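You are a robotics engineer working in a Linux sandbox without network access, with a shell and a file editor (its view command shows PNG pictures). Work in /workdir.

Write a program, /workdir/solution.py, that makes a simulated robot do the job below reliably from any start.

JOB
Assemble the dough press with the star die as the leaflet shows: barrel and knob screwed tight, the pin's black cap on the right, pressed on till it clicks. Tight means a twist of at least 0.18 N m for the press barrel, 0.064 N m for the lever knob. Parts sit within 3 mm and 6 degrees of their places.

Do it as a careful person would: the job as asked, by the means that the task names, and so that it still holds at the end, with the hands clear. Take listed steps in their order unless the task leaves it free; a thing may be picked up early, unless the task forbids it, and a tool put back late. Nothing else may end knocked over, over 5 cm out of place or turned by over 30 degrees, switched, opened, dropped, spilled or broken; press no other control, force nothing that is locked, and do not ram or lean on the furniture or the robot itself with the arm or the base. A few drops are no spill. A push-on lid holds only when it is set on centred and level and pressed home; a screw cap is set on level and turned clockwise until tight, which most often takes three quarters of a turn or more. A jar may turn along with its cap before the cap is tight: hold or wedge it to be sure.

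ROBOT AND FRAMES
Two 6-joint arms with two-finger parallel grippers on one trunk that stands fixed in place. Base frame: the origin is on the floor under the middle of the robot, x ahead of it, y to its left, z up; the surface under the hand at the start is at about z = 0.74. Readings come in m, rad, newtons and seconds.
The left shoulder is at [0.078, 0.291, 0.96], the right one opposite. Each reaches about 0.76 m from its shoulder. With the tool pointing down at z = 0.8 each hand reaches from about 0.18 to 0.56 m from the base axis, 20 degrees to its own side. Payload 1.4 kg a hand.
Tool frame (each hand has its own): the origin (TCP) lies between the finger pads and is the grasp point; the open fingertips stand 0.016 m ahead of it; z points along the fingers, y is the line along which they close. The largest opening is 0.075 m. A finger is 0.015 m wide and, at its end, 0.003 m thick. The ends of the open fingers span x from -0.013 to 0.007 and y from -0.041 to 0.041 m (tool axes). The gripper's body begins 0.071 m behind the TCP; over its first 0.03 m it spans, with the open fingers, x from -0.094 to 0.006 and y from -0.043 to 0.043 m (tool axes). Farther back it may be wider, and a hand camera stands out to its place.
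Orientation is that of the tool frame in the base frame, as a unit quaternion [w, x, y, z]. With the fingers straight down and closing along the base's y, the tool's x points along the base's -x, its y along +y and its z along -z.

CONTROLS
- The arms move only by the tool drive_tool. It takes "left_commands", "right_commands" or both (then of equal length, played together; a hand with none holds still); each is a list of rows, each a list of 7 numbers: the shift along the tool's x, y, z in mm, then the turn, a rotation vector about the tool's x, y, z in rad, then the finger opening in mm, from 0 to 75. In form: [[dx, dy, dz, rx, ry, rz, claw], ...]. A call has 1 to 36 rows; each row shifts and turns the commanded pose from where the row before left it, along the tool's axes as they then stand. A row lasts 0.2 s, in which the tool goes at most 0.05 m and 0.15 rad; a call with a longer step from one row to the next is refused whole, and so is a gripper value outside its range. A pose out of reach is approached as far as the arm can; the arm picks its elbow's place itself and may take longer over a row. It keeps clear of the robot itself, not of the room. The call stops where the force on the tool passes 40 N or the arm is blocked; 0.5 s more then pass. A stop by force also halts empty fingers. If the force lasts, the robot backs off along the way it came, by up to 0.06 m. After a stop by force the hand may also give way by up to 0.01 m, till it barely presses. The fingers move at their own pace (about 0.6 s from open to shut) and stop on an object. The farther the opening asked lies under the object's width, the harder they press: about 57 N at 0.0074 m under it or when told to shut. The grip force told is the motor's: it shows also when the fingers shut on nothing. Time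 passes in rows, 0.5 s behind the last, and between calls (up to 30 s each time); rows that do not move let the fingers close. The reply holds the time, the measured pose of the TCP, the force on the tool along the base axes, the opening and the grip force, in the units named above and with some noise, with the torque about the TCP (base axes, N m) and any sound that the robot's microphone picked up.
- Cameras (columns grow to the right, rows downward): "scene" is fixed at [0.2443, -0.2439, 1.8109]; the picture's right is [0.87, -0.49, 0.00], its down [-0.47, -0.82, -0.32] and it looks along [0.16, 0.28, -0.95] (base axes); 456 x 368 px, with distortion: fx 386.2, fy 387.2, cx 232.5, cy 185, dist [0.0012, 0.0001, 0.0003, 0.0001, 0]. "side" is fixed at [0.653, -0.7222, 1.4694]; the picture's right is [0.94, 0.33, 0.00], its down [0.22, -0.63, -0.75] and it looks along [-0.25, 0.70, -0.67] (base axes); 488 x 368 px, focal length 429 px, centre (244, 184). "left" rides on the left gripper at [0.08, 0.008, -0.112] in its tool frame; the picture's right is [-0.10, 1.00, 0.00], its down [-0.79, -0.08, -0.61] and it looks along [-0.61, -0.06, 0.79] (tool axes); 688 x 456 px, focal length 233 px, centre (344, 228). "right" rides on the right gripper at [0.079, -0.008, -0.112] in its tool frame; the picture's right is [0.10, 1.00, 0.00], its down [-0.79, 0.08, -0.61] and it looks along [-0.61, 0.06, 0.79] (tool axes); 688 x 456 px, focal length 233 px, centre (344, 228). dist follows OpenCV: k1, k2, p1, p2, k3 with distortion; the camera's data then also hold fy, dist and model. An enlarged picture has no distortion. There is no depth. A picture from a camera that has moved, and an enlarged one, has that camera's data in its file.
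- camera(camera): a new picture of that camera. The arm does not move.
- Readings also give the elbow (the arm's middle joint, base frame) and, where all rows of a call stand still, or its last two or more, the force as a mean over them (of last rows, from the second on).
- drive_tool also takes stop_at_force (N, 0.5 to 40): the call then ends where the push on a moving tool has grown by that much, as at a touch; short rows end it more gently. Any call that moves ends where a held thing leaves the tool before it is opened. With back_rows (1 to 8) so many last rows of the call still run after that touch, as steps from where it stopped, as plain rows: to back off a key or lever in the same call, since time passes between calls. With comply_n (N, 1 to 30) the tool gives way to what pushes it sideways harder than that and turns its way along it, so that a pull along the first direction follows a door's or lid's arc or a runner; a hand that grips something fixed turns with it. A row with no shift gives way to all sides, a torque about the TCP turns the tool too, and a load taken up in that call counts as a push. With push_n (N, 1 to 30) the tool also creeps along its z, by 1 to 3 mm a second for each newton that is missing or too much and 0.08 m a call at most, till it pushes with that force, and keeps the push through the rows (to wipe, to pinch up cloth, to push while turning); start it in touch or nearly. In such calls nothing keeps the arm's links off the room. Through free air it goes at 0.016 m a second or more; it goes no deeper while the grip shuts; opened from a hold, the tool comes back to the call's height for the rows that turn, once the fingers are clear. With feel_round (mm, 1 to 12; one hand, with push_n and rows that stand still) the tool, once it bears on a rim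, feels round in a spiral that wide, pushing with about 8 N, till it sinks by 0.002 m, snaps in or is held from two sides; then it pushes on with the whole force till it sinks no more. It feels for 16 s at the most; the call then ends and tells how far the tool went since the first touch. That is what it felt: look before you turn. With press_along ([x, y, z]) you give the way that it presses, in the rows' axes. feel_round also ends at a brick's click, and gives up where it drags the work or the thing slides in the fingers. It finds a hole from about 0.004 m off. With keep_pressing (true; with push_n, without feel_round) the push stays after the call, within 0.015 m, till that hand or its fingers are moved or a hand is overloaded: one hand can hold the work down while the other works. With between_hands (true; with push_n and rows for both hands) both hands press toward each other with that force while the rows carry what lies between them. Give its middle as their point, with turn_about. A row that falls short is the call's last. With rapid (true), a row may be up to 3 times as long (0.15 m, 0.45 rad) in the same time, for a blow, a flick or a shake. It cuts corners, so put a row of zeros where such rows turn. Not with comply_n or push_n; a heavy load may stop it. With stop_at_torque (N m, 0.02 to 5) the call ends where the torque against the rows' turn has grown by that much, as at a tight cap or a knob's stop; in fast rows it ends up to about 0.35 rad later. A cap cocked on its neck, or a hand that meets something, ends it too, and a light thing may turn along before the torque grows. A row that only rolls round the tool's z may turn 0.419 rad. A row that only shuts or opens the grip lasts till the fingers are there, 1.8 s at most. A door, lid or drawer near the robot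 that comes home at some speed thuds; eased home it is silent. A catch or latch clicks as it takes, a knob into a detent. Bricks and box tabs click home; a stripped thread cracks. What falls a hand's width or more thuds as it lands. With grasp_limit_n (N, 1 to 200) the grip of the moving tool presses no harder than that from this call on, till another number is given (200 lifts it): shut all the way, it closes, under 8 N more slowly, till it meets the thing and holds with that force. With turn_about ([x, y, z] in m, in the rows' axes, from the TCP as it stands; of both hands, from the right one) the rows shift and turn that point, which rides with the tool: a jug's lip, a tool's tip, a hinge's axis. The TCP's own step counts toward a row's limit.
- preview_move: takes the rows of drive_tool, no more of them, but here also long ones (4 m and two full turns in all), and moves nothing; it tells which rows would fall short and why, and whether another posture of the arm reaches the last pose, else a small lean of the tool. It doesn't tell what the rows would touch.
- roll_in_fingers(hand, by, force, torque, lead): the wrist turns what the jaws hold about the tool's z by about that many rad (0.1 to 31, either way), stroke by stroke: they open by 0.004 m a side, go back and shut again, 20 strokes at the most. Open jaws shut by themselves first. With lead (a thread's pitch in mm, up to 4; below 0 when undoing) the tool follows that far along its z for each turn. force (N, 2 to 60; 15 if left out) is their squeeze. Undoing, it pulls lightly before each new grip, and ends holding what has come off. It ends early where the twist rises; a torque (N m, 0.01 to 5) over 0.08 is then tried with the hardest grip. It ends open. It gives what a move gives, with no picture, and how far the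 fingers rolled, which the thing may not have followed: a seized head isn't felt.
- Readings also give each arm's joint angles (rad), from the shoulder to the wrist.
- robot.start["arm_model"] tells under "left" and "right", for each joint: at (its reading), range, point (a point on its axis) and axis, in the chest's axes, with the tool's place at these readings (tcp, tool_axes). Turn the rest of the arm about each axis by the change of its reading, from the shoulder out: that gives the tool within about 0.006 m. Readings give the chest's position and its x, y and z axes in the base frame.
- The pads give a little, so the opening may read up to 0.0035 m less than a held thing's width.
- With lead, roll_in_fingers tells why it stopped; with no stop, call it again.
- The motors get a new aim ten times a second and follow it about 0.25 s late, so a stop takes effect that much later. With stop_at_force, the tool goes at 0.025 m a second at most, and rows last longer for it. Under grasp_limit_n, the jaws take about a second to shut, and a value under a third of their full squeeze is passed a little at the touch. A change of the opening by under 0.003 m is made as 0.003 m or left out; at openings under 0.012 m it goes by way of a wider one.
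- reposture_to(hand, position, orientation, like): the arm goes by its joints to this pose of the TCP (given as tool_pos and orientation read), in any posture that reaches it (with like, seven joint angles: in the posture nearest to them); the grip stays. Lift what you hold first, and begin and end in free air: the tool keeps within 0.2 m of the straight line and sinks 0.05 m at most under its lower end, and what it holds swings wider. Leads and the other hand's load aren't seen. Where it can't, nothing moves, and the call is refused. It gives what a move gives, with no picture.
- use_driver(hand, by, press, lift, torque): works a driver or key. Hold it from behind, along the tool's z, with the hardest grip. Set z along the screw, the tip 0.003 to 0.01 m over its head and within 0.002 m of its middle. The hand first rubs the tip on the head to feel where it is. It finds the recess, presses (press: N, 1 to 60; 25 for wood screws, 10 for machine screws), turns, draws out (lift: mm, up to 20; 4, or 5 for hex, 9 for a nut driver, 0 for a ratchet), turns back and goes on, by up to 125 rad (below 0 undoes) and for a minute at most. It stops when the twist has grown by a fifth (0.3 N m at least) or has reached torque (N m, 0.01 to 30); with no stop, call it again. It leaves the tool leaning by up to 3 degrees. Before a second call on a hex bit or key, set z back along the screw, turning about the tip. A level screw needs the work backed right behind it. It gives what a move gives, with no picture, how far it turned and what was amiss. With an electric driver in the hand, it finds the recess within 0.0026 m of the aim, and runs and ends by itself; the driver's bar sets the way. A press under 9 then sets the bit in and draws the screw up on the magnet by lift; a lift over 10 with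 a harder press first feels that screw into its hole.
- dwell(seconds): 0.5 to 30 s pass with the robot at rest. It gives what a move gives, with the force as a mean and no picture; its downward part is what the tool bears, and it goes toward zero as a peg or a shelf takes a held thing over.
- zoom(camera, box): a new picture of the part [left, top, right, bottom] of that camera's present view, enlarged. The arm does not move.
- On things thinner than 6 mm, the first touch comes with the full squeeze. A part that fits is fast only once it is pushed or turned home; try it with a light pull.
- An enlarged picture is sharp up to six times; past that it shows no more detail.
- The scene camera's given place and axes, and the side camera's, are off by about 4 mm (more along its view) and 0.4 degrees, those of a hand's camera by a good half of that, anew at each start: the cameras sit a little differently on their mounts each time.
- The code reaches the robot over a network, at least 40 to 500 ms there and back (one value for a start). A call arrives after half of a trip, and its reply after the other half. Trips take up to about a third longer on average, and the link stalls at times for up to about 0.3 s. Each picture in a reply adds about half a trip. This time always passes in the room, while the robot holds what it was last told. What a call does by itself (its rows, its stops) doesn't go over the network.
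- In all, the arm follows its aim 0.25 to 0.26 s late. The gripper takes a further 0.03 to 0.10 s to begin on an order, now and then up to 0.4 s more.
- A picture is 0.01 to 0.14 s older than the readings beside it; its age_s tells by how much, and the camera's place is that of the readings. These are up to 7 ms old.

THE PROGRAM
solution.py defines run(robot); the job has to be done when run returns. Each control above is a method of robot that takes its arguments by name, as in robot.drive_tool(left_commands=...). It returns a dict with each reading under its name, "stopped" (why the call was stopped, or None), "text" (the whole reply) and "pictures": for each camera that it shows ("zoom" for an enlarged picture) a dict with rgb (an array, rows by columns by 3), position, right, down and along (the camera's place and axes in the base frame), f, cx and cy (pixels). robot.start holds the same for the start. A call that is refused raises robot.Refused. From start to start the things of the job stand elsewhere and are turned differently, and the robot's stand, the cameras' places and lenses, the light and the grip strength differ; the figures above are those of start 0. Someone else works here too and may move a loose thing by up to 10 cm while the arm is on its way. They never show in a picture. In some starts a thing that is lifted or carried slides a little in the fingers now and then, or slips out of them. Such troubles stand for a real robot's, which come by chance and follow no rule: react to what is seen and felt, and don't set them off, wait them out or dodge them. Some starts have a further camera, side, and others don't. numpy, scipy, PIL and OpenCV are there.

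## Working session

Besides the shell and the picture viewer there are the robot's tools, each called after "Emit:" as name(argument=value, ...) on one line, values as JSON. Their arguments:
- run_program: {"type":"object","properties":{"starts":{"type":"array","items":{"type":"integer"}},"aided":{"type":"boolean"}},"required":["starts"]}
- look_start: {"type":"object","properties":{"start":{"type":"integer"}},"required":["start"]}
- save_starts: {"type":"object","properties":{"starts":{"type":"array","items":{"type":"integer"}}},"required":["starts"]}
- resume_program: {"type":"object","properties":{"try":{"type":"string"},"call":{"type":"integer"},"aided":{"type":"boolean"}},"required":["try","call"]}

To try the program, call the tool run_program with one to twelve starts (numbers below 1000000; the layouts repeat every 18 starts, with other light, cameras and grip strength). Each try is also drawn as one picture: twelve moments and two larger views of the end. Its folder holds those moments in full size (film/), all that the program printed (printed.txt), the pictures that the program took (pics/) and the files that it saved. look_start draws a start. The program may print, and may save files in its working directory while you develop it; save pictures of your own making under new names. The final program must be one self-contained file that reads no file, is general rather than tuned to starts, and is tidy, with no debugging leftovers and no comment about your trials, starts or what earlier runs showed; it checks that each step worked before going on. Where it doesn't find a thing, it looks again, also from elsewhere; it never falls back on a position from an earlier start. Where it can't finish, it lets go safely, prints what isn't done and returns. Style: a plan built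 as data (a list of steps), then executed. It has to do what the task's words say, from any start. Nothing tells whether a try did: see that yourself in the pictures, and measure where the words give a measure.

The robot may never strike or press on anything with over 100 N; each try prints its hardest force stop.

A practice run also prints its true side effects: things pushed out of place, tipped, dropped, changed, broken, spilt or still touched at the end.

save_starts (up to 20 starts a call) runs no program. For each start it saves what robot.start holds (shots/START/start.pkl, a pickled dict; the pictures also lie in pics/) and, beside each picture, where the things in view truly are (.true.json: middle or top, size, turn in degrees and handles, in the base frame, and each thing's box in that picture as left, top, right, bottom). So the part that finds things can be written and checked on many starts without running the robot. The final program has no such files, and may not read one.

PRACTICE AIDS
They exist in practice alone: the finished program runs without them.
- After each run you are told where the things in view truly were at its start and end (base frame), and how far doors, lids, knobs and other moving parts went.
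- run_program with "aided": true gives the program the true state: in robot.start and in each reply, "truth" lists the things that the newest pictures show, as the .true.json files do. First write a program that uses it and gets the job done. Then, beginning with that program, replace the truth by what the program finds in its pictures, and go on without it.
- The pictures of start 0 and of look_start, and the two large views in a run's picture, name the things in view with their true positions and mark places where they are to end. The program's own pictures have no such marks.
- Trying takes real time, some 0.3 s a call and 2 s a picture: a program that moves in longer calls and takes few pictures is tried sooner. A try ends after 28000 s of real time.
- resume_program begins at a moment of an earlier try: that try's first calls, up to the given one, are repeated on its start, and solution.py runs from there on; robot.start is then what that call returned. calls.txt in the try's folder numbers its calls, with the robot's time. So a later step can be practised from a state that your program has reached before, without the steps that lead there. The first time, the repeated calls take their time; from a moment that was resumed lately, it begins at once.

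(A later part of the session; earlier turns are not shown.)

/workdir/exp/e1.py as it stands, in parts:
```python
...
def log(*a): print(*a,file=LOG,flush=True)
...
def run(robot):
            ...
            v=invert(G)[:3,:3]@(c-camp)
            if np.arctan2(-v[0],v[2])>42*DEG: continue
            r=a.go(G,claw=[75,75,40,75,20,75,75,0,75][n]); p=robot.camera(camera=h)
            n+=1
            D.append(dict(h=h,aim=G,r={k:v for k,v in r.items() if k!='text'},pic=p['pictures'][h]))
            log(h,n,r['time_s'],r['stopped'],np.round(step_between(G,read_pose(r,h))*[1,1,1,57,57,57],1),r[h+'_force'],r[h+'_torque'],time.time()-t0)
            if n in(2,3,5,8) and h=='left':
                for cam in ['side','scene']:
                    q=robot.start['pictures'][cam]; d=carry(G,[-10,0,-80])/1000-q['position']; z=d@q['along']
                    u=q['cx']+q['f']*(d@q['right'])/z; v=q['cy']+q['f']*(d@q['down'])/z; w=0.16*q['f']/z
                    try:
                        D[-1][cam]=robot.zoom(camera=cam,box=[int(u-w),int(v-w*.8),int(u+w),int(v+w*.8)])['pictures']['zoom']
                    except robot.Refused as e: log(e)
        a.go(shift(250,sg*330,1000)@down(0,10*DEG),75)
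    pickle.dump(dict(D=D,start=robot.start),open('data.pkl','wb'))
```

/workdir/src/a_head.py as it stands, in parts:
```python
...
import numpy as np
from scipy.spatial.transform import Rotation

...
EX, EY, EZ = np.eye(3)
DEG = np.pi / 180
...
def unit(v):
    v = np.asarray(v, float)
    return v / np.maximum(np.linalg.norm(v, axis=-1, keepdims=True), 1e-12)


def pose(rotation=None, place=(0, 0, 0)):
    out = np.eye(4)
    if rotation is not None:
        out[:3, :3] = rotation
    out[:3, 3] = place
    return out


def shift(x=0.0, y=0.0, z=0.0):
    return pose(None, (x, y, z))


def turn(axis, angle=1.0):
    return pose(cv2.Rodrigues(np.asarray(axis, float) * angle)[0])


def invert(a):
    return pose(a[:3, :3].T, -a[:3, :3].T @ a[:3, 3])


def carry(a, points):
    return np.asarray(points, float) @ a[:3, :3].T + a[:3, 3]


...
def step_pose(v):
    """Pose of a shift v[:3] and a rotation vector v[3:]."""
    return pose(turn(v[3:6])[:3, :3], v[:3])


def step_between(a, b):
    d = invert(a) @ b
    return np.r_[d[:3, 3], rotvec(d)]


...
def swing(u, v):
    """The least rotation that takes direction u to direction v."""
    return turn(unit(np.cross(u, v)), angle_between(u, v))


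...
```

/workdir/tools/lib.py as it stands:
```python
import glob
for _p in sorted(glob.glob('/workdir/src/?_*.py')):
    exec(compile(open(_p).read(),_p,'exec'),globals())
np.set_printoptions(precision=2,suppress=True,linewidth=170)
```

View /workdir/view/a.png

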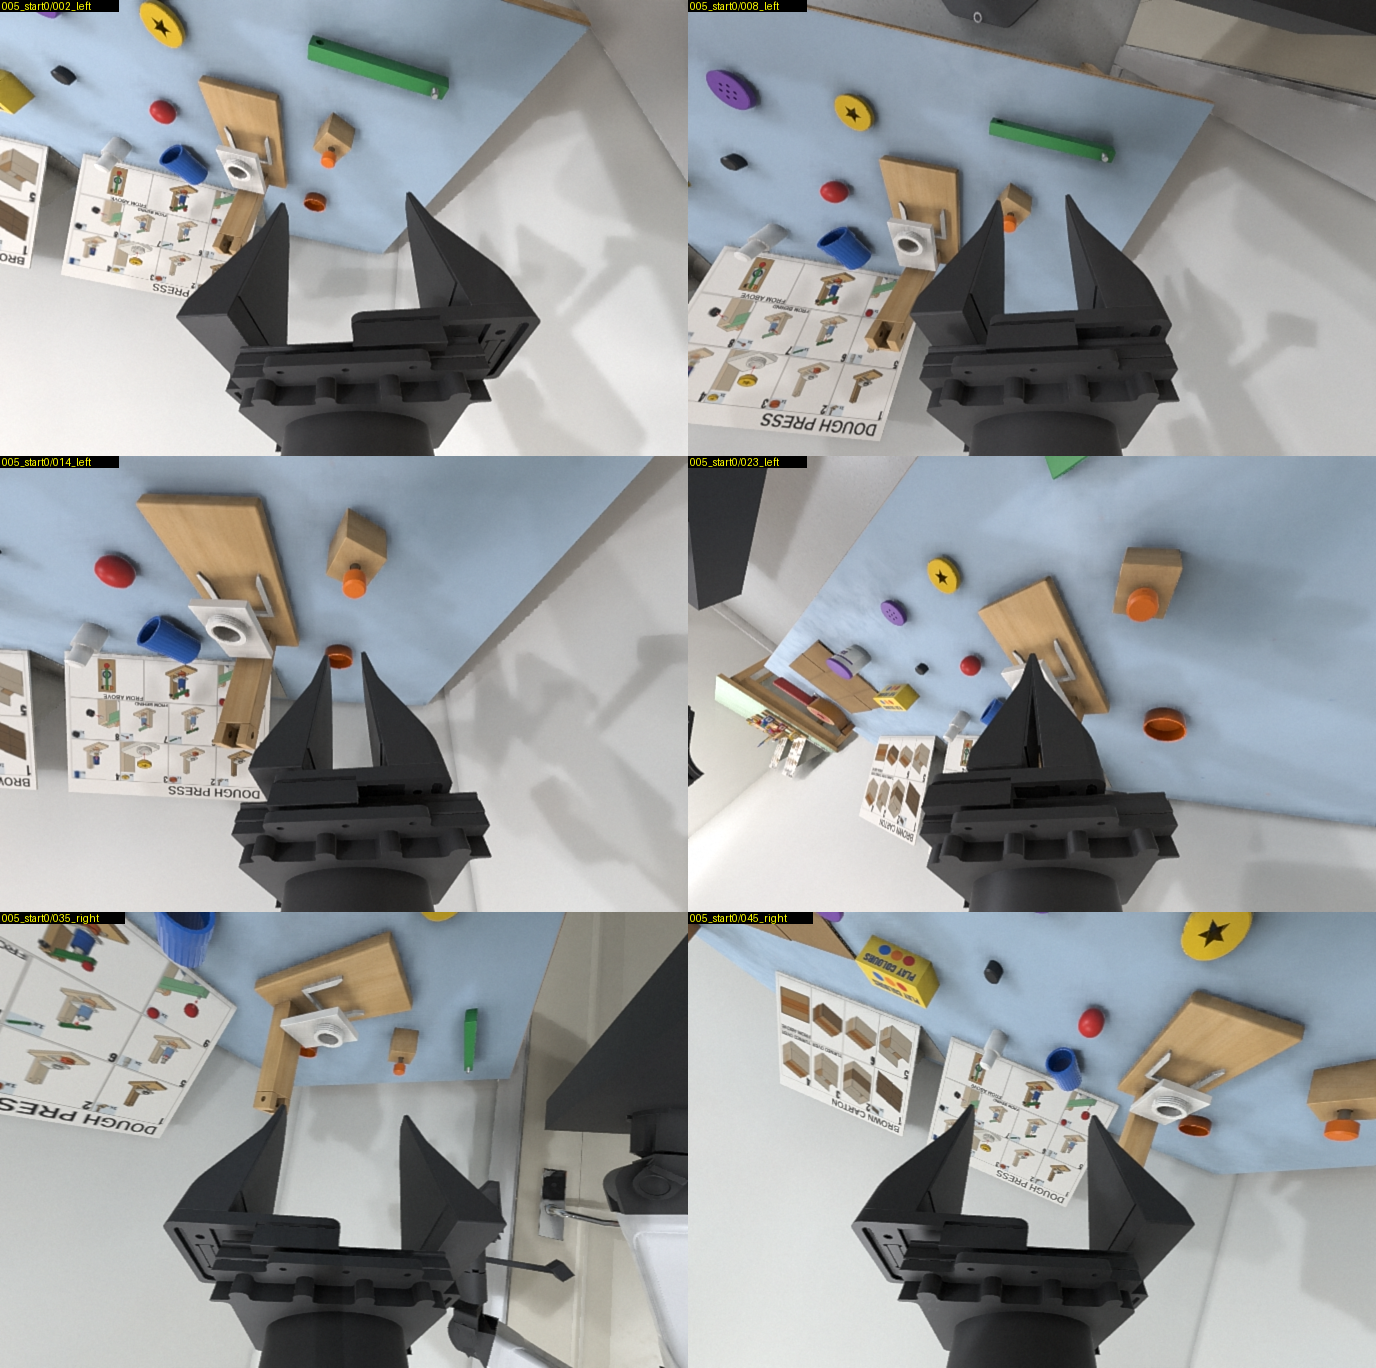

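View /workdir/view/b.png

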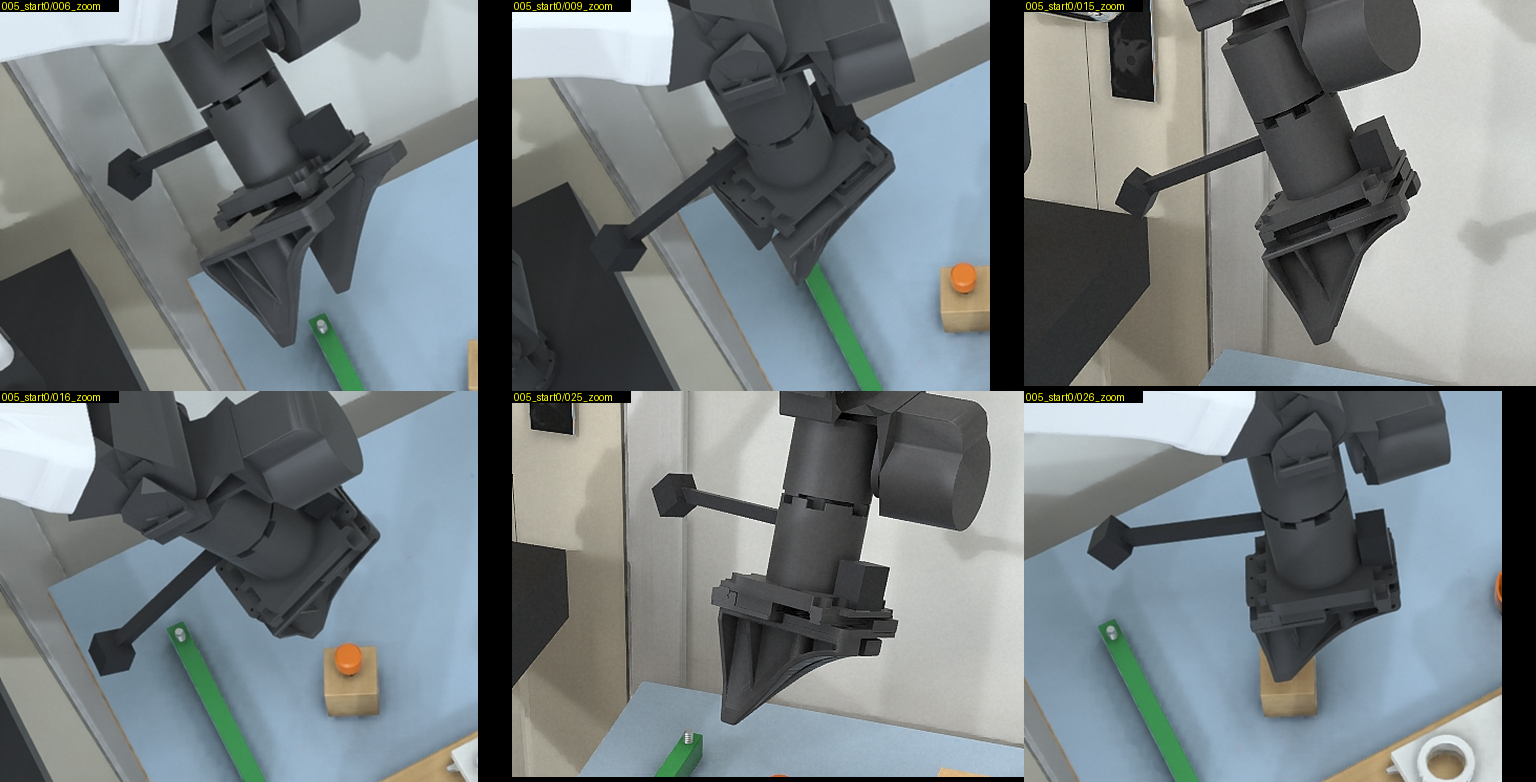

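```bash
cd /workdir && cat > src/c_shapes.py <<'EOF'


# ---------------------------------------------------------------- shapes

def along_line(a, b, step):
    n = max(int(np.linalg.norm(b - a) / step), 1)
    return a + ((np.arange(n) + 0.5) / n)[:, None] * (b - a), np.tile(unit(b - a), (n, 1))


def along_circle(radius, step):
    n = max(int(2 * np.pi * radius / step), 12)
    a = (np.arange(n) + 0.5) * 2 * np.pi / n
    return radius * np.c_[np.cos(a), np.sin(a), 0 * a], np.c_[-np.sin(a), np.cos(a), 0 * a]


class Convex:
    """The hull of some corners; it hides and blocks things but has no edges to look for."""

    def __init__(self, paint, corners):
        self.paint, self.corners = paint, np.array(corners, float)
        planes = ConvexHull(self.corners).equations
        self.planes = planes[np.unique(planes.round(4) + 0.0, axis=0, return_index=True)[1]]

    def hit(self, eye, rays):
        rate, height = rays @ self.planes[:, :3].T, self.planes[:, :3] @ eye + self.planes[:, 3]
        t = -height / np.where(np.abs(rate) < 1e-9, 1e-9, rate)
        enter, leave = np.where(rate < -1e-9, t, 0).max(1), np.where(rate < -1e-9, np.inf, t).min(1)
        return np.where(enter < leave, enter, np.inf)

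    def distance(self, points):
        return (points @ self.planes[:, :3].T + self.planes[:, 3]).max(1)

    def edges(self, eye, step):
        return []


class Block(Convex):
    """A box with slightly rounded edges."""

    def __init__(self, paint, x, y, z, rounding=0.5, plain=False):
        self.paint, self.rounding, self.plain = paint, rounding, plain
        self.low, self.high = np.array([x, y, z], float).T
        self.corners = np.array(list(itertools.product(x, y, z)), float)
        self.planes = np.r_[np.c_[np.eye(3), -self.high], np.c_[-np.eye(3), self.low]]

    def distance(self, points):
        d = np.maximum(self.low - points, points - self.high)
        return np.linalg.norm(np.maximum(d, 0), axis=1) + np.minimum(d.max(1), 0)

    def edges(self, eye, step):
        out, core = [], (self.low + self.rounding, self.high - self.rounding)
        for k, i, j in itertools.product(range(3), (0, 1), (0, 1)) if not self.plain else ():
            u, v = (k + 1) % 3, (k + 2) % 3
            a, outward = core[0].copy(), np.zeros(3)
            a[u], a[v], outward[u], outward[v] = core[i][u], core[j][v], 2 * i - 1, 2 * j - 1
            b = a.copy()
            b[k] = core[1][k]
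            facing = (eye - a)[[u, v]] * outward[[u, v]] > 0
            if not facing.any():
                continue
            if not facing.all():
                across = np.cross(np.eye(3)[k], eye - a)
                outward = across * np.sign(across @ outward)
            points, tangents = along_line(a, b, step)
            out.append((points + self.rounding * unit(outward), tangents))
        return out


class Turned:
    """A body of revolution about its frame's z. The profile lists (radius, z); rims names those that show."""

    def __init__(self, paint, profile, frame=None, rims=None):
        self.paint, self.profile = paint, np.array(profile, float)
        self.frame = np.eye(4) if frame is None else frame
        self.back = invert(self.frame)
        self.rims = self.profile if rims is None else self.profile[list(rims)]
        self.spans = list(zip(self.profile, np.roll(self.profile, -1, 0)))
        self.radius, self.z = self.profile[:, 0].max(), (self.profile[:, 1].min(), self.profile[:, 1].max())
        r = self.radius
        self.corners = carry(self.frame, list(itertools.product((-r, r), (-r, r), self.z)))

    def hit(self, eye, rays):
        o, d = carry(self.back, eye), rays @ self.back[:3, :3].T
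        dd, od, oo = (d[:, :2] ** 2).sum(1), d[:, :2] @ o[:2], o[:2] @ o[:2]
        nearest = np.full(len(d), np.inf)
        with np.errstate(all="ignore"):
            for (r0, z0), (r1, z1) in self.spans:
                if z0 == z1:
                    t = (z0 - o[2]) / d[:, 2]
                    square = oo + 2 * od * t + dd * t * t
                    found = [(t, (square - r0 * r0) * (square - r1 * r1) <= 0)]
                else:
                    slope = (r1 - r0) / (z1 - z0)
                    r, dr = r0 + slope * (o[2] - z0), slope * d[:, 2]
                    a, b, c = dd - dr * dr, od - r * dr, oo - r * r
                    root = np.sqrt(b * b - a * c)
                    found = [(t, (o[2] + t * d[:, 2] - z0) * (o[2] + t * d[:, 2] - z1) <= 0)
                             for t in ((-b - root) / a, (-b + root) / a)]
                for t, within in found:
                    nearest = np.where(within & (t > 0) & (t < nearest), t, nearest)
        return nearest

    def distance(self, points):
        p = carry(self.back, points)
        d = np.c_[np.hypot(p[:, 0], p[:, 1]) - self.radius, np.maximum(self.z[0] - p[:, 2], p[:, 2] - self.z[1])]
        return np.linalg.norm(np.maximum(d, 0), axis=1) + np.minimum(d.max(1), 0)

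    def edges(self, eye, step):
        o, out = carry(self.back, eye), []
        for r, z in self.rims:
            if r > 0:
                points, tangents = along_circle(r, step)
                out.append((points + z * EZ, tangents))
        for (r0, z0), (r1, z1) in self.spans:
            if z1 - z0 < 2 or r0 == 0:
                continue
            cos = (r0 + (r1 - r0) / (z1 - z0) * (o[2] - z0)) / max(np.hypot(o[0], o[1]), 1e-6)
            for sign in (-1, 1) if abs(cos) < 1 else ():
                a = np.arctan2(o[1], o[0]) + sign * np.arccos(cos)
                radial = np.array([np.cos(a), np.sin(a), 0])
                out.append(along_line(r0 * radial + z0 * EZ, r1 * radial + z1 * EZ, step))
        return [(carry(self.frame, p), t @ self.frame[:3, :3].T) for p, t in out]


class Ball:
    def __init__(self, paint, centre, radius):
        self.paint, self.centre, self.radius = paint, np.array(centre, float), radius
        self.corners = self.centre + radius * np.array(list(itertools.product((-1, 1), repeat=3)))

    def hit(self, eye, rays):
        middle = rays @ (self.centre - eye)
        square = middle ** 2 - ((self.centre - eye) ** 2).sum() + self.radius ** 2
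        return np.where((square > 0) & (middle > 0), middle - np.sqrt(np.abs(square)), np.inf)

    def distance(self, points):
        return np.linalg.norm(points - self.centre, axis=1) - self.radius

    def edges(self, eye, step):
        to_eye = eye - self.centre
        share = self.radius ** 2 / (to_eye @ to_eye)
        facing = swing(EZ, to_eye)[:3, :3]
        points, tangents = along_circle(self.radius * np.sqrt(1 - share), step)
        return [(points @ facing.T + self.centre + share * to_eye, tangents @ facing.T)]
EOF
sed -i 's/^from scipy.spatial.transform import Rotation/from scipy.spatial import ConvexHull\nfrom scipy.spatial.transform import Rotation/' src/a_head.py
cat > tools/bp.py <<'EOF'
# helpers for offline work
from lib import *
import json,pickle
from PIL import Image
def loadpic(p):
    j=json.load(open(p.replace('.png','.json'))); j['rgb']=np.array(Image.open(p).convert('RGB')); return j
def truthT(t):
    T=turn(EZ,t['yaw']*DEG); T[:3,3]=np.array(t['centre'])*1000; T[2,3]=740; return T
def truth_of(s):
    st=pickle.load(open(f'/workdir/shots/{s}/start.pkl','rb'))
    T={}
    for f in glob.glob(f'/workdir/shots/{s}/pics/*.true.json'):
        for t in json.load(open(f))['things']: T[t['name']]=t
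    return T
def campose(p): return pose(Rotation.from_matrix(np.array([p['right'],p['down'],p['along']]).T).as_matrix(),np.array(p['position'])*1000)
EOF
cat > tools/t2.py <<'EOF'
from bp import *
from scipy.optimize import least_squares
# hand-clicked points in the 003_start0 zooms -> stand frame
def ray(p,uv):
    C=campose(p); d=C[:3,:3]@[(uv[0]-p['cx'])/p['f'],(uv[1]-p['cy'])/p['f'],1]; return C[:3,3],d
S=truthT(truth_of(0)['press stand'])
p1,p2,p3=[loadpic(f'/workdir/runs/003_start0/pics/00{i}_zoom.png') for i in (1,2,3)]
def bp(p,uv,ax,val,S):
    o,d=ray(p,uv); o=carry(invert(S),o); d=invert(S)[:3,:3]@d; return o+d*(val-o[ax])/d[ax]
known=[(p1,(96,271),(55,-107.5,0)),(p1,(346,329),(55,107.5,0))]
def res(v):
    S2=S@shift(v[0],v[1],0); return np.concatenate([(bp(p,uv,2,X[2],S2)-X)[:2] for p,uv,X in known])
v=least_squares(res,[0,0]).x; print(v,res(v)); S=S@shift(v[0],v[1],0)
print('base top corners',bp(p1,(96,259),0,55,S),bp(p1,(349,317),0,55,S),bp(p1,(135,184),0,-55,S))
for uv in [(191,82),(302,97),(287,137),(176,123)]: print('post top',bp(p3,uv,2,194,S))
for uv in [(190,96),(279,109),(273,122),(184,112)]: print('slot',bp(p3,uv,2,194,S))
for uv in [(211,177),(167,196),(263,212)]: print('hole/seam',bp(p3,uv,0,20,S))
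for uv in [(367,313),(452,327)]: print('post foot',bp(p2,uv,0,20,S))
for z in (64,66,68,70): print(z,'shelf',[bp(p2,uv,2,z,S)[:2] for uv in [(127,178),(171,91),(371,231)]])
for z in (76,78,80,82): print(z,'neck',[bp(p2,uv,2,z,S)[:2] for uv in [(169,124),(276,131),(225,93),(220,161),(186,126),(260,130)]])
for z in (16,18): print('rail foot',[bp(p2,uv,2,z,S)[:2] for uv in [(118,282),(271,316)]])
for z in (24,26): print('rail top',[bp(p2,uv,2,z,S)[:2] for uv in [(118,268),(150,265),(272,302),(263,289)]])
print(bp(p2,(127,199),0,30,S),bp(p2,(127,178),0,30,S))
EOF
cd tools && python3 t2.py
```

```text
[-0.72 -3.2 ] [ 0.94  0.11 -0.94 -0.11]
base top corners [  55.   -107.6    12.93] [ 55.   108.19  14.84] [ -55.   -109.83   10.04]
post top [-11.76  55.26 194.  ]
post top [-15.61  96.23 194.  ]
post top [ 11.76  95.74 194.  ]
post top [ 16.37  55.74 194.  ]
slot [ -2.52  56.87 194.  ]
slot [ -5.03  89.64 194.  ]
slot [  4.    89.14 194.  ]
slot [  8.46  56.99 194.  ]
hole/seam [ 20.    71.61 175.99]
hole/seam [ 20.    56.45 163.65]
hole/seam [ 20.    92.35 165.08]
post foot [20.   61.7  14.85]
post foot [20.   96.69 17.84]
64 shelf [array([ 26.64, -41.25]), array([-34.4 , -40.42]), array([25.98, 59.75])]
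66 shelf [array([ 28.95, -40.62]), array([-31.91, -39.79]), array([28.29, 60.07])]
68 shelf [array([ 31.26, -39.99]), array([-29.42, -39.17]), array([30.6, 60.4])]
70 shelf [array([ 33.57, -39.36]), array([-26.92, -38.54]), array([32.91, 60.72])]
76 neck [array([  1.88, -31.3 ]), array([-8.17, 11.18]), array([-25.56, -15.11]), array([17.94, -5.26]), array([  0.84, -24.37]), array([-6.64,  4.86])]
78 neck [array([  4.31, -30.69]), array([-5.71, 11.66]), array([-23.05, -14.55]), array([20.32, -4.73]), array([  3.27, -23.78]), array([-4.19,  5.36])]
80 neck [array([  6.73, -30.08]), array([-3.25, 12.15]), array([-20.54, -13.99]), array([22.69, -4.2 ]), array([  5.7 , -23.19]), array([-1.73,  5.86])]
82 neck [array([  9.16, -29.47]), array([-0.79, 12.63]), array([-18.03, -13.43]), array([25.07, -3.67]), array([  8.13, -22.6 ]), array([0.72, 6.36])]
rail foot [array([ 36.95, -40.21]), array([36.03, 25.12])]
rail foot [array([ 39.07, -39.62]), array([38.15, 25.52])]
rail top [array([ 37.21, -40.41]), array([ 31.05, -28.44]), array([36.28, 25.  ]), array([29.87, 19.53])]
rail top [array([ 39.36, -39.82]), array([ 33.21, -27.88]), array([38.43, 25.4 ]), array([32.04, 19.95])]
[ 30.   -39.92  55.86] [ 30.   -40.33  66.91]
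```

```bash
cd /workdir && cat > tools/t3.py <<'EOF'
from bp import *
import collections
S=collections.defaultdict(list)
def feat(x):
    l=np.log(x+8.0); return np.stack([l[...,0]-l[...,1],l[...,2]-l[...,1],l.mean(-1)],-1)
for s in range(18):
    for f in sorted(glob.glob(f'/workdir/shots/{s}/pics/*.true.json')):
        cam=f.split('_')[-1].split('.')[0]
        im=np.array(Image.open(f.replace('.true.json','.png')).convert('RGB')).astype(float)
        F=feat(im)
        tb=(F[...,0]<-0.05)&(F[...,0]>-0.35)&(F[...,1]>0.02)&(F[...,1]<0.3)&(im[...,1]>60)
        t=np.median(F[tb],0); S['table_raw'].append(np.r_[t,np.median(im[tb],0)])
        if cam=='scene': print(s,t,np.median(im[tb],0),{k:v for k,v in json.load(open(f.replace('.true',''))).items() if k in('dist','f','fy','cx','cy')})
        for th in json.load(open(f))['things']:
            if 'box' not in th: continue
            l,u,r,d=[max(0,int(x)) for x in th['box']]
            P=(F[u:d,l:r]-t).reshape(-1,3)
            if len(P)<60: continue
            n=th['name']
            if n=='press piston': k=P[:,0]+P[:,2]*.3
            elif n=='pin cap': k=-P[:,2]
            else: k=np.hypot(P[:,0],P[:,1])
            S[n].append(np.median(P[k>np.percentile(k,75)],0))
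for n,v in S.items():
    v=np.array(v)
    if 'carton' in n or 'door' in n: continue
    print(n,len(v),'p5',np.percentile(v,5,0),'med',np.median(v,0),'p95',np.percentile(v,95,0))
EOF
cd tools && python3 t3.py
```

```text
0 [-0.15  0.11  5.07] [132. 153. 172.] {'f': 386.2, 'cx': 232.5, 'cy': 185.0, 'fy': 387.2, 'dist': [0.0012, 0.0001, 0.0003, 0.0001, 0]}
1 [-0.13  0.1   5.34] [176. 202. 226.] {'f': 428.7, 'cx': 232.5, 'cy': 185.0, 'fy': 429.9, 'dist': [0.0012, 0.0001, 0.0003, 0.0001, 0]}
2 [-0.08  0.07  4.95] [123. 134. 143.] {'f': 428.6, 'cx': 232.5, 'cy': 185.0, 'fy': 429.8, 'dist': [0.0012, 0.0001, 0.0003, 0.0001, 0]}
3 [-0.08  0.05  4.92] [119. 131. 138.] {'f': 425.9, 'cx': 232.5, 'cy': 185.0, 'fy': 427.1, 'dist': [0.0012, 0.0001, 0.0003, 0.0001, 0]}
5 [-0.09  0.09  4.93] [115.5 131.  148. ] {'f': 485.8, 'cx': 232.5, 'cy': 185.0, 'fy': 487.2, 'dist': [0.0012, 0.0001, 0.0003, 0.0001, 0]}
6 [-0.06  0.04  5.  ] [133. 142. 148.] {'f': 476.2, 'cx': 232.5, 'cy': 185.0, 'fy': 477.6, 'dist': [0.0012, 0.0001, 0.0003, 0.0001, 0]}
7 [-0.14  0.11  5.17] [146. 169. 189.] {'f': 376.9, 'cx': 232.5, 'cy': 185.0, 'fy': 378.0, 'dist': [0.0012, 0.0001, 0.0003, 0.0001, 0]}
8 [-0.11  0.08  4.9 ] [113. 128. 140.] {'f': 478.0, 'cx': 232.5, 'cy': 185.0, 'fy': 479.4, 'dist': [0.0012, 0.0001, 0.0003, 0.0001, 0]}
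9 [-0.12  0.11  4.93] [115. 132. 147.] {'f': 445.0, 'cx': 232.5, 'cy': 185.0, 'fy': 446.2, 'dist': [0.0012, 0.0001, 0.0003, 0.0001, 0]}
10 [-0.11  0.05  4.98] [125. 140. 147.] {'f': 502.7, 'cx': 232.5, 'cy': 185.0, 'fy': 504.1, 'dist': [0.0012, 0.0001, 0.0003, 0.0001, 0]}
11 [-0.06  0.04  5.22] [168. 179. 186.] {'f': 444.7, 'cx': 232.5, 'cy': 185.0, 'fy': 446.0, 'dist': [0.0012, 0.0001, 0.0003, 0.0001, 0]}
12 [-0.09  0.06  4.88] [114. 125. 133.] {'f': 416.4, 'cx': 232.5, 'cy': 185.0, 'fy': 417.6, 'dist': [0.0012, 0.0001, 0.0003, 0.0001, 0]}
15 [-0.07  0.03  5.09] [145. 157. 163.] {'f': 502.7, 'cx': 232.5, 'cy': 185.0, 'fy': 504.1, 'dist': [0.0012, 0.0001, 0.0003, 0.0001, 0]}
16 [-0.11  0.05  5.1 ] [142. 159. 168.] {'f': 498.1, 'cx': 232.5, 'cy': 185.0, 'fy': 499.5, 'dist': [0.0012, 0.0001, 0.0003, 0.0001, 0]}
17 [-0.13  0.07  4.85] [107. 123. 133.] {'f': 440.9, 'cx': 232.5, 'cy': 185.0, 'fy': 442.2, 'dist': [0.0012, 0.0001, 0.0003, 0.0001, 0]}
table_raw 60 p5 [ -0.13   0.03   4.83 102.9  118.95 132.9 ] med [ -0.1    0.07   5.   127.5  141.   151.  ] p95 [ -0.05   0.11   5.23 168.05 179.25 192.55]
press stand 60 p5 [ 0.28 -0.48 -0.5 ] med [ 0.31 -0.42 -0.26] p95 [ 0.33 -0.38 -0.08]
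catch dish 55 p5 [ 0.68 -1.56 -1.61] med [ 0.88 -1.02 -1.26] p95 [ 1.01 -0.49 -0.77]
star die 60 p5 [ 0.27 -1.76 -0.54] med [ 0.3  -1.37 -0.33] p95 [ 0.32 -0.98 -0.06]
press piston 56 p5 [ 0.09 -0.14 -0.08] med [ 0.11 -0.1   0.22] p95 [ 0.13 -0.08  0.34]
press lever 55 p5 [-0.69 -0.63 -1.11] med [-0.58 -0.56 -0.82] p95 [-0.12 -0.36 -0.46]
pivot pin 48 p5 [ 0.7  -1.09 -0.71] med [ 0.74 -0.87 -0.5 ] p95 [ 0.79 -0.74 -0.34]
pin cap 54 p5 [-0.05 -0.04 -1.62] med [ 0.01  0.01 -1.43] p95 [ 0.06  0.07 -0.72]
lever knob 59 p5 [ 1.16 -0.16 -0.94] med [ 1.22 -0.11 -0.77] p95 [ 1.27 -0.08 -0.44]
salt dough tub 51 p5 [ 0.13  0.01 -0.38] med [ 0.46  0.53 -0.3 ] p95 [ 0.52  0.61 -0.05]
pin block 53 p5 [ 0.29 -0.6  -0.6 ] med [ 0.35 -0.43 -0.39] p95 [ 0.59 -0.39 -0.24]
play colour box 55 p5 [ 0.21 -1.17 -0.59] med [ 0.25 -1.02 -0.15] p95 [ 0.28 -0.79  0.13]
press barrel 51 p5 [-0.66  0.43 -1.4 ] med [-0.55  0.51 -0.64] p95 [-0.38  0.57 -0.49]
noodle die 24 p5 [ 0.33  0.34 -0.6 ] med [ 0.47  0.55 -0.39] p95 [ 0.51  0.61 -0.24]
dough press leaflet 4 p5 [ 0.14 -0.17 -1.07] med [ 0.15 -0.13 -0.08] p95 [ 0.16 -0.13  0.09]
```

```bash
cd /workdir && cat > src/e_vision.py <<'EOF'


# ---------------------------------------------------------------- pictures

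# Each paint as log(red / green), log(blue / green) and log brightness, all relative to the table top.
PAINTS = {"table": (0.0, 0.0, 0.0), "wood": (0.36, -0.5, -0.25), "white": (0.15, -0.11, 0.15),
          "rust": (0.9, -1.0, -1.0), "orange": (0.78, -0.9, -0.35), "yellow": (0.3, -1.4, -0.3),
          "green": (-0.55, -0.52, -0.8), "red": (1.22, -0.1, -0.75), "blue": (-0.55, 0.5, -0.65),
          "purple": (0.47, 0.55, -0.4), "black": (0.1, -0.05, -1.45), "steel": (0.15, -0.1, -0.3),
          "hand": (0.1, -0.05, -1.1)}
PAINT_INDEX = {name: i for i, name in enumerate(PAINTS)}
PAINT_VALUES = np.array(list(PAINTS.values()))
TABLE_COLOUR = np.array([-0.15, 0.1, 5.05])


def colour_features(rgb):
    log = np.log(rgb + 8.0)
    return np.stack([log[..., 0] - log[..., 1], log[..., 2] - log[..., 1], log.mean(-1)], -1)


def table_colour(rgb):
    """The commonest light, bluish colour of a picture."""
    f = colour_features(cv2.blur(rgb.astype(np.float32), (5, 5))[::3, ::3]).reshape(-1, 3)
    blueness = f[:, 1] - f[:, 0]
    f = f[(blueness > 0.08) & (blueness < 0.5) & (f[:, 0] < 0) & (f[:, 2] > 4.2)]
    if len(f) < 300:
        return TABLE_COLOUR
    blueness = f[:, 1] - f[:, 0]
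    return np.median(f[blueness > np.percentile(blueness, 40)], 0)


def likeness(features, paint):
    """From 0 to 1: how well colours (relative to the table) agree with paints."""
    strength = np.linalg.norm(paint[..., :2], axis=-1)
    way = paint[..., :2] / np.maximum(strength, 1e-6)[..., None]
    d = features[..., :2] - paint[..., :2]
    lengthwise = (d * way).sum(-1)
    sideways = (d * d).sum(-1) - lengthwise ** 2
    light = np.maximum(np.abs(features[..., 2] - paint[..., 2]) - 0.45, 0)
    return np.exp(-0.5 * (lengthwise ** 2 / (0.07 + 0.3 * strength) ** 2 + sideways / (0.07 + 0.13 * strength) ** 2
                          + (light / 0.3) ** 2))


class Body:
    def __init__(self, shapes, at):
        self.shapes, self.at = shapes, at

    def corners(self):
        return carry(self.at, np.concatenate([s.corners for s in self.shapes]))


class View:
    """A picture with its pinhole camera; at is the camera's pose (x right, y down, z along)."""

    def __init__(self, picture, table=None):
        self.rgb = picture["rgb"].astype(np.float32)
        axes = np.array([picture["right"], picture["down"], picture["along"]]).T
        self.at = pose(Rotation.from_matrix(axes).as_matrix(), 1000 * np.array(picture["position"]))
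        self.f = np.array([picture["f"], picture.get("fy", picture["f"])])
        self.centre = np.array([picture["cx"], picture["cy"]]) - 0.5
        self.size = np.array(self.rgb.shape[1::-1])
        self.table = table_colour(self.rgb) if table is None else table

    @property
    def eye(self):
        return self.at[:3, 3]

    def pixels(self, points):
        p = carry(invert(self.at), points)
        return self.centre + self.f * p[..., :2] / np.maximum(p[..., 2:], 1.0)

    def rays(self, pixels):
        p = (np.asarray(pixels, float) - self.centre) / self.f
        return unit(np.concatenate([p, np.ones_like(p[..., :1])], -1)) @ self.at[:3, :3].T

    def at_height(self, pixels, z):
        rays = self.rays(pixels)
        return self.eye + rays * ((z - self.eye[2]) / np.minimum(rays[..., 2:], -1e-3))

    def inside(self, pixels, border=3):
        return ((pixels > border) & (pixels < self.size - 1 - border)).all(-1)

    def sample(self, pixels):
        return cv2.remap(self.rgb, pixels.astype(np.float32), None, cv2.INTER_LINEAR, borderMode=cv2.BORDER_REPLICATE)

    def features(self, rgb):
        return colour_features(rgb) - self.table

    def cast(self, bodies, pixels):
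        """For each pixel the distance to the nearest of the bodies and its paint."""
        rays = self.rays(pixels)
        depth, paint = np.full(len(rays), np.inf), np.zeros(len(rays), int)
        for body in bodies:
            eye, local = carry(invert(body.at), self.eye), rays @ body.at[:3, :3]
            for shape in body.shapes:
                middle = shape.corners.mean(0)
                room = ((middle - eye) ** 2).sum() - ((shape.corners - middle) ** 2).sum(1).max()
                near = np.flatnonzero(local @ (middle - eye) > (np.sqrt(room) if room > 0 else -np.inf))
                if len(near):
                    t = shape.hit(eye, local[near])
                    first = t < depth[near]
                    depth[near[first]], paint[near[first]] = t[first], PAINT_INDEX[shape.paint]
        return depth, paint


class Outline:
    """The edges of a body that a view should show, and how strongly the picture has them at offsets beside."""

    def __init__(self, view, body, others, reach, spacing=4.0):
        eye = carry(invert(body.at), view.eye)
        step = max(spacing * np.linalg.norm(body.corners().mean(0) - view.eye) / view.f[0], 0.8)
        points, tangents = map(np.concatenate, zip(*[e for shape in body.shapes for e in shape.edges(eye, step)]))
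        world = carry(body.at, points)
        pixels = view.pixels(world)
        normals = unit(view.pixels(carry(body.at, points + 0.1 * tangents)) - pixels)[:, ::-1] * [1, -1]
        keep = view.inside(pixels) & ((world - view.eye) @ view.at[:3, 2] > 20)
        points, world, pixels, normals = points[keep], world[keep], pixels[keep], normals[keep]
        depth, paint = view.cast([body] + others, np.concatenate([pixels + k * normals for k in (-2.5, 0, 2.5)]))
        depth, paint = depth.reshape(3, -1), paint.reshape(3, -1)
        ahead = np.linalg.norm(world - view.eye, axis=1) - depth
        keep = (ahead[1] < 1.5) & (ahead[[0, 2]].max(0) < 12) & (np.abs(ahead[[0, 2]]).min(0) < 15)
        self.view, self.reach = view, reach
        self.points, self.pixels, self.normals = points[keep], pixels[keep], normals[keep]
        self.paints = paint[[0, 2]][:, keep]
        self.worth = np.where(self.paints[0] == self.paints[1], 0.4, 1.0)
        self.scores, self.offsets = self.search() if keep.any() else np.zeros((2, 0, 2 * reach + 1))

    def search(self):
        steps = np.arange(-self.reach - 3, self.reach + 4)
        line = self.pixels[:, None] + steps[:, None] * self.normals[:, None]
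        tangents = self.normals[:, None, ::-1] * [1, -1]
        rgb = np.mean([self.view.sample(line + k * tangents) for k in (-1.2, 0, 1.2)], 0)
        slope = np.linalg.norm(rgb[:, 2:] - rgb[:, :-2], axis=2)
        before, peak, after = slope[:, 1:-3], slope[:, 2:-2], slope[:, 3:-1]
        offsets = steps[3:-3] + np.clip(0.5 * (after - before) / np.maximum(2 * peak - before - after, 1e-3), -0.5, 0.5)
        features = self.view.features(0.5 * (rgb[:, 1:] + rgb[:, :-1]))
        a, b = features[:, :-5], features[:, 5:]
        paint_a, paint_b = PAINT_VALUES[self.paints][:, :, None]
        fits = [np.where((index == 0)[:, None], np.maximum(likeness(f, p), 0.6 * (1 - likeness(f, other))), likeness(f, p))
                for index, f, p, other in ((self.paints[0], a, paint_a, paint_b), (self.paints[1], b, paint_b, paint_a))]
        scale = np.array([1, 1, 0.25])
        wanted = (paint_b - paint_a) * scale
        progress = ((b - a) * scale * wanted).sum(2) / np.maximum((wanted ** 2).sum(2), 1e-6)
        contrast = np.where((self.worth < 1)[:, None], np.abs(b - a)[..., 2] / 0.1, (progress - 0.1) / 0.45)
        scores = np.sqrt(fits[0] * fits[1]) * np.clip(contrast, 0, 1) * peak / (peak + 8)
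        scores *= peak / np.maximum(cv2.dilate(peak, np.ones((1, 7))), 1e-3)
        return scores * (peak >= before) * (peak > after) * self.view.inside(line[:, 3:-3], 1), offsets

    def moved(self, at):
        """How far the edges lie from where they were sought if the body is at this pose."""
        return ((self.view.pixels(carry(at, self.points)) - self.pixels) * self.normals).sum(1)

    def rates(self, at, modes):
        base = self.moved(at)
        return np.stack([(self.moved(at @ step_pose(0.01 * mode)) - base) * 100 for mode in modes], 1)

    def nearest(self, moved, width):
        gaps = self.offsets - moved[:, None]
        merit = self.scores * np.exp(-0.5 * (gaps / width) ** 2)
        best = np.arange(len(gaps)), merit.argmax(1)
        return gaps[best], merit[best]


def freedom(shifts, turns, frame=None):
    """Ways a body may be off, one row for each: shifts (mm) and turns (degrees) about a frame given in the body's."""
    frame = np.eye(4) if frame is None else frame
    sizes = np.r_[np.broadcast_to(shifts, 3), np.broadcast_to(turns, 3) * DEG]
    return np.array([1000 * step_between(np.eye(4), frame @ step_pose(0.001 * row) @ invert(frame))
                     for row in np.diag(sizes) if row.any()])


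class Fit:
    """The pose at which a body's edges best meet those in some views."""

    def __init__(self, views, body, modes, others=(), search=True):
        self.views, self.shapes, self.modes, self.others = views, body.shapes, modes, list(others)
        self.guess, self.amounts, self.support, self.count = body.at, np.zeros(len(modes)), 0.0, 0
        self.covariance = np.eye(len(modes))
        if search:
            self.search()
        for reach, widths in ((8, (4, 3, 2, 2)), (5, (2, 1.5, 1.2, 1, 1))):
            self.refine(reach, widths)

    @property
    def at(self):
        return self.guess @ step_pose(self.amounts @ self.modes)

    def outlines(self, reach, spacing=4.0):
        found = [Outline(view, Body(self.shapes, self.at), self.others, reach, spacing) for view in self.views]
        return [o for o in found if len(o.points) > 3]

    def search(self):
        """Tries many poses within the body's freedom, in rounds that close in on the best."""
        rng = np.random.default_rng(0)
        for spread in (1.0, 0.4):
            outlines = self.outlines(36, 6.0)
            if not outlines:
                return
            rates = np.concatenate([o.rates(self.at, self.modes) for o in outlines])
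            scores = np.concatenate([o.scores * o.worth[:, None] for o in outlines]).astype(np.float32)
            scores = np.pad(scores, ((0, 0), (12, 12)))
            tries, typical = np.zeros((1, len(self.modes))), np.sqrt((rates ** 2).sum(1).mean())
            for size in spread * np.array([1.0, 0.4, 0.15]):
                blur = float(np.clip(0.2 * size * typical, 1.2, 4.0))
                soft = cv2.GaussianBlur(scores, (0, 1), blur) * blur * 2.5
                tries = np.r_[tries, tries[rng.integers(len(tries), size=1500)] + size * rng.normal(size=(1500, len(self.modes)))]
                columns = np.clip(np.rint(tries @ rates.T).astype(int) + 48, 0, 96)
                merit = np.minimum(soft, 0.8)[np.arange(len(soft)), columns].mean(1)
                tries = tries[np.argsort(0.004 * ((tries + self.amounts) ** 2).sum(1) - merit)[:12]]
            self.amounts = self.amounts + tries[0]

    def refine(self, reach, widths):
        outlines = self.outlines(reach)
        if not outlines:
            self.support = 0.0
            return
        rates = np.concatenate([o.rates(self.at, self.modes) for o in outlines])
        worth = np.concatenate([o.worth for o in outlines])
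        for width in widths:
            gaps, merit = map(np.concatenate, zip(*[o.nearest(o.moved(self.at), width) for o in outlines]))
            weights = merit * worth / (1.5 * width) ** 2
            self.covariance = np.linalg.inv(rates.T @ (rates * weights[:, None]) + np.eye(len(self.modes)))
            self.amounts = self.amounts + self.covariance @ (rates.T @ (weights * gaps) - self.amounts)
        self.support, self.count = float(np.average(np.minimum(merit / 0.5, 1), weights=worth)), len(worth)
EOF
cat > src/d_parts.py <<'EOF'


# ---------------------------------------------------------------- the parts and the hand

def stand_shapes(d):
    side = turn(EY, 90 * DEG)
    return [Block("wood", (-d['bw'], d['bw']), (-d['bl'], d['bl']), (d['b0'], d['bh']), d['br']),
            Block("wood", (-d['pw'], d['pw']), (d['p0'], d['p1']), (d['bh'], d['ps']), 0.8),
            Block("wood", (-d['pw'], -d['sw']), (d['p0'], d['p1']), (d['ps'], 194), 0.5),
            Block("wood", (d['sw'], d['pw']), (d['p0'], d['p1']), (d['ps'], 194), 0.5),
            Block("wood", (-d['sw'], d['sw']), (d['s1'], d['p1']), (d['ps'], 194), 0.5),
            Block("white", (-d['hw'], d['hw']), (d['h0'], d['p0']), (d['hz0'], d['hz1']), 0.5),
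            Turned("white", [(d['ni'], d['hz1']), (d['no'], d['hz1']), (d['no'], d['nz']), (d['ni'], d['nz'])], shift(y=d['ny']), rims=(1, 2, 3)),
            Block("white", (d['ri'], d['ro']), (d['r0'], d['r2']), (d['bh'], d['rz']), 0.3),
            Block("white", (-d['ro'], -d['ri']), (d['r0'], d['r2']), (d['bh'], d['rz']), 0.3),
            Block("white", (-d['ri'], d['ri']), (d['r1'], d['r2']), (d['bh'], d['rz']), 0.3)]


DIMS = dict(bw=55, bl=107.5, b0=1.0, bh=14, br=2, pw=19, p0=60, p1=97, ps=164, sw=9, s1=90, hw=30, h0=-40, hz0=55, hz1=67, ni=15.5, no=22,
            nz=79, ny=-10, ri=29, ro=34, r0=-40, r1=19, r2=24, rz=22)


def hand_shapes(gap):
    """The gripper in the tool frame, with its fingers this far apart."""
    tip = [(x, y, 16) for x in (-6, 2) for y in (0, 3)]
    waist = [(x, y, -8) for x in (-20, 5) for y in (0, 9)]
    knee = [(6, 0, -45), (6, 27, -45), (-48, 0, -45), (-48, 14, -45)]
    root = [(6, 0, -66), (6, 33, -66), (-90, 0, -66), (-90, 14, -66)]
    fingers = [Convex("hand", (np.array(part) + [0, gap / 2, 0]) * [1, sign, 1])
               for sign in (-1, 1) for part in (tip + waist, waist + knee, knee + root)]
    return fingers + [Block("hand", (-96, 8), (-48, 48), (-101, -64), plain=True),
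                      Turned("hand", [(0, -200), (32, -200), (32, -101), (0, -101)], shift(x=-44), rims=())]
EOF
cat >> tools/bp.py <<'EOF'
def draw(view,bodies,others=(),scale=2,crop=None,marks=True):
    im=cv2.resize(view.rgb,None,fx=scale,fy=scale,interpolation=cv2.INTER_CUBIC).clip(0,255).astype(np.uint8)
    for b in bodies:
        o=Outline(view,b,[x for x in list(bodies)+list(others) if x is not b],4,3.0)
        if not len(o.points): continue
        g,m=o.nearest(np.zeros(len(o.points)),1.5)
        for p,mm,w in zip(o.pixels,m,o.worth):
            c=((0,255,0) if w==1 else (0,255,255)) if mm>0.25 else (255,0,255)
            cv2.circle(im,tuple(np.rint(((p+.5)*scale-.5)*16).astype(int)),14,c,-1,cv2.LINE_AA,4)
    if crop is not None:
        P=np.concatenate([view.pixels(b.corners()) for b in bodies]); lo=np.maximum(P.min(0)-crop,0)*scale; hi=np.minimum(P.max(0)+crop,view.size)*scale
        im=im[int(lo[1]):int(hi[1]),int(lo[0]):int(hi[0])]
    return im
def sheet(ims,cols,out='/workdir/view/a.png',cell=None):
    ims=[i for i in ims if i.size]
    if cell: ims=[cv2.resize(i,None,fx=min(cell[0]/i.shape[1],cell[1]/i.shape[0]),fy=min(cell[0]/i.shape[1],cell[1]/i.shape[0]),interpolation=cv2.INTER_AREA) for i in ims]
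    w=max(i.shape[1] for i in ims);h=max(i.shape[0] for i in ims);rows=(len(ims)+cols-1)//cols
    M=np.zeros((h*rows,w*cols,3),np.uint8)
    for k,i in enumerate(ims): M[(k//cols)*h:(k//cols)*h+i.shape[0],(k%cols)*w:(k%cols)*w+i.shape[1]]=i
    Image.fromarray(M).save(out)
def read_pose(r,h):
    w,x,y,z=r[h+'_orientation']
    return pose(Rotation.from_quat([x,y,z,w]).as_matrix(),np.array(r[h+'_tool_pos'])*1000)
def v6(v): return np.array(v)*[1,1,1,1/DEG,1/DEG,1/DEG]
EOF
cat > tools/t4.py <<'EOF'
from bp import *
import time
ims=[]
for run in ['005_start0']:
    d=pickle.load(open(f'/workdir/runs/{run}/data.pkl','rb'))
    S=truthT({t['name']:t for t in d['start']['truth']}['press stand'])
    for e in d['D']:
        v=View(e['pic']); T=read_pose(e['r'],e['h'])
        hand=Body(hand_shapes(e['r'][e['h']+'_finger_gap']*1000),T)
        t0=time.time()
        f=Fit([v],Body(stand_shapes(DIMS),S),freedom(5,3,invert(S)@T),[hand])
        true=S@invert(f.at)@T
        print(e['h'],round(f.support,2),f.count,v6(step_between(T,true)),v.table,round(time.time()-t0,2))
        ims.append(draw(v,[Body(stand_shapes(DIMS),f.at)],[hand],3,10))
sheet(ims[:12],4,cell=(400,400))
EOF
cd tools && python3 t4.py
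```

```text
left 0.67 272 [ 3.7   1.43  7.67 -2.1   4.24  1.57] [-0.1   0.09  5.26] 0.06
left 0.59 280 [-3.55  2.63  7.03  2.37  0.83 -1.19] [-0.1   0.09  5.19] 0.06
left 0.69 250 [-0.2   0.25  8.39 -1.97  3.85  0.3 ] [-0.1   0.09  5.12] 0.05
left 0.7 299 [ 1.39 -0.39  4.85  3.29  1.02 -0.61] [-0.1   0.09  5.18] 0.06
left 0.66 442 [ 6.28  5.04 12.67 -1.69  4.05  1.42] [-0.1   0.09  5.18] 0.07
left 0.62 292 [ 9.21 -2.79  9.11  3.69  3.47  1.52] [-0.1   0.09  5.18] 0.06
left 0.72 464 [ 7.12  4.06 12.84 -0.01  3.88  0.68] [-0.1   0.09  5.14] 0.08
left 0.68 208 [ 2.31  4.56  6.8   0.75  3.51 -0.21] [-0.1   0.09  5.17] 0.05
left 0.76 261 [ 1.89  6.13 12.56 -2.05  3.23  0.16] [-0.11  0.09  5.07] 0.05
right 0.68 326 [-0.78 -2.67  5.61  1.87 -0.08 -3.37] [-0.12  0.1   5.13] 0.06
right 0.75 387 [ 3.42  0.08  6.83  1.73  0.11 -3.63] [-0.13  0.09  5.05] 0.06
right 0.75 323 [ 5.36 -1.5   2.66  1.11 -1.07 -3.73] [-0.12  0.1   5.15] 0.06
right 0.67 327 [ 0.37 -2.25  6.42  1.53  0.61 -3.83] [-0.13  0.1   5.08] 0.07
right 0.74 461 [-0.95 -1.68  6.66  1.88  0.31 -3.25] [-0.13  0.1   5.04] 0.07
right 0.72 276 [ 3.74  2.88  2.76  0.74 -1.4  -3.12] [-0.12  0.1   5.21] 0.06
right 0.71 326 [ 4.35  3.27  4.56  0.98 -1.07 -3.65] [-0.12  0.1   5.17] 0.06
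right 0.67 333 [ 1.68  4.06  4.11  1.49 -0.35 -3.82] [-0.13  0.1   5.12] 0.06
right 0.81 321 [ 4.41 -2.79  7.42  0.5  -1.31 -3.89] [-0.12  0.1   5.16] 0.06
```

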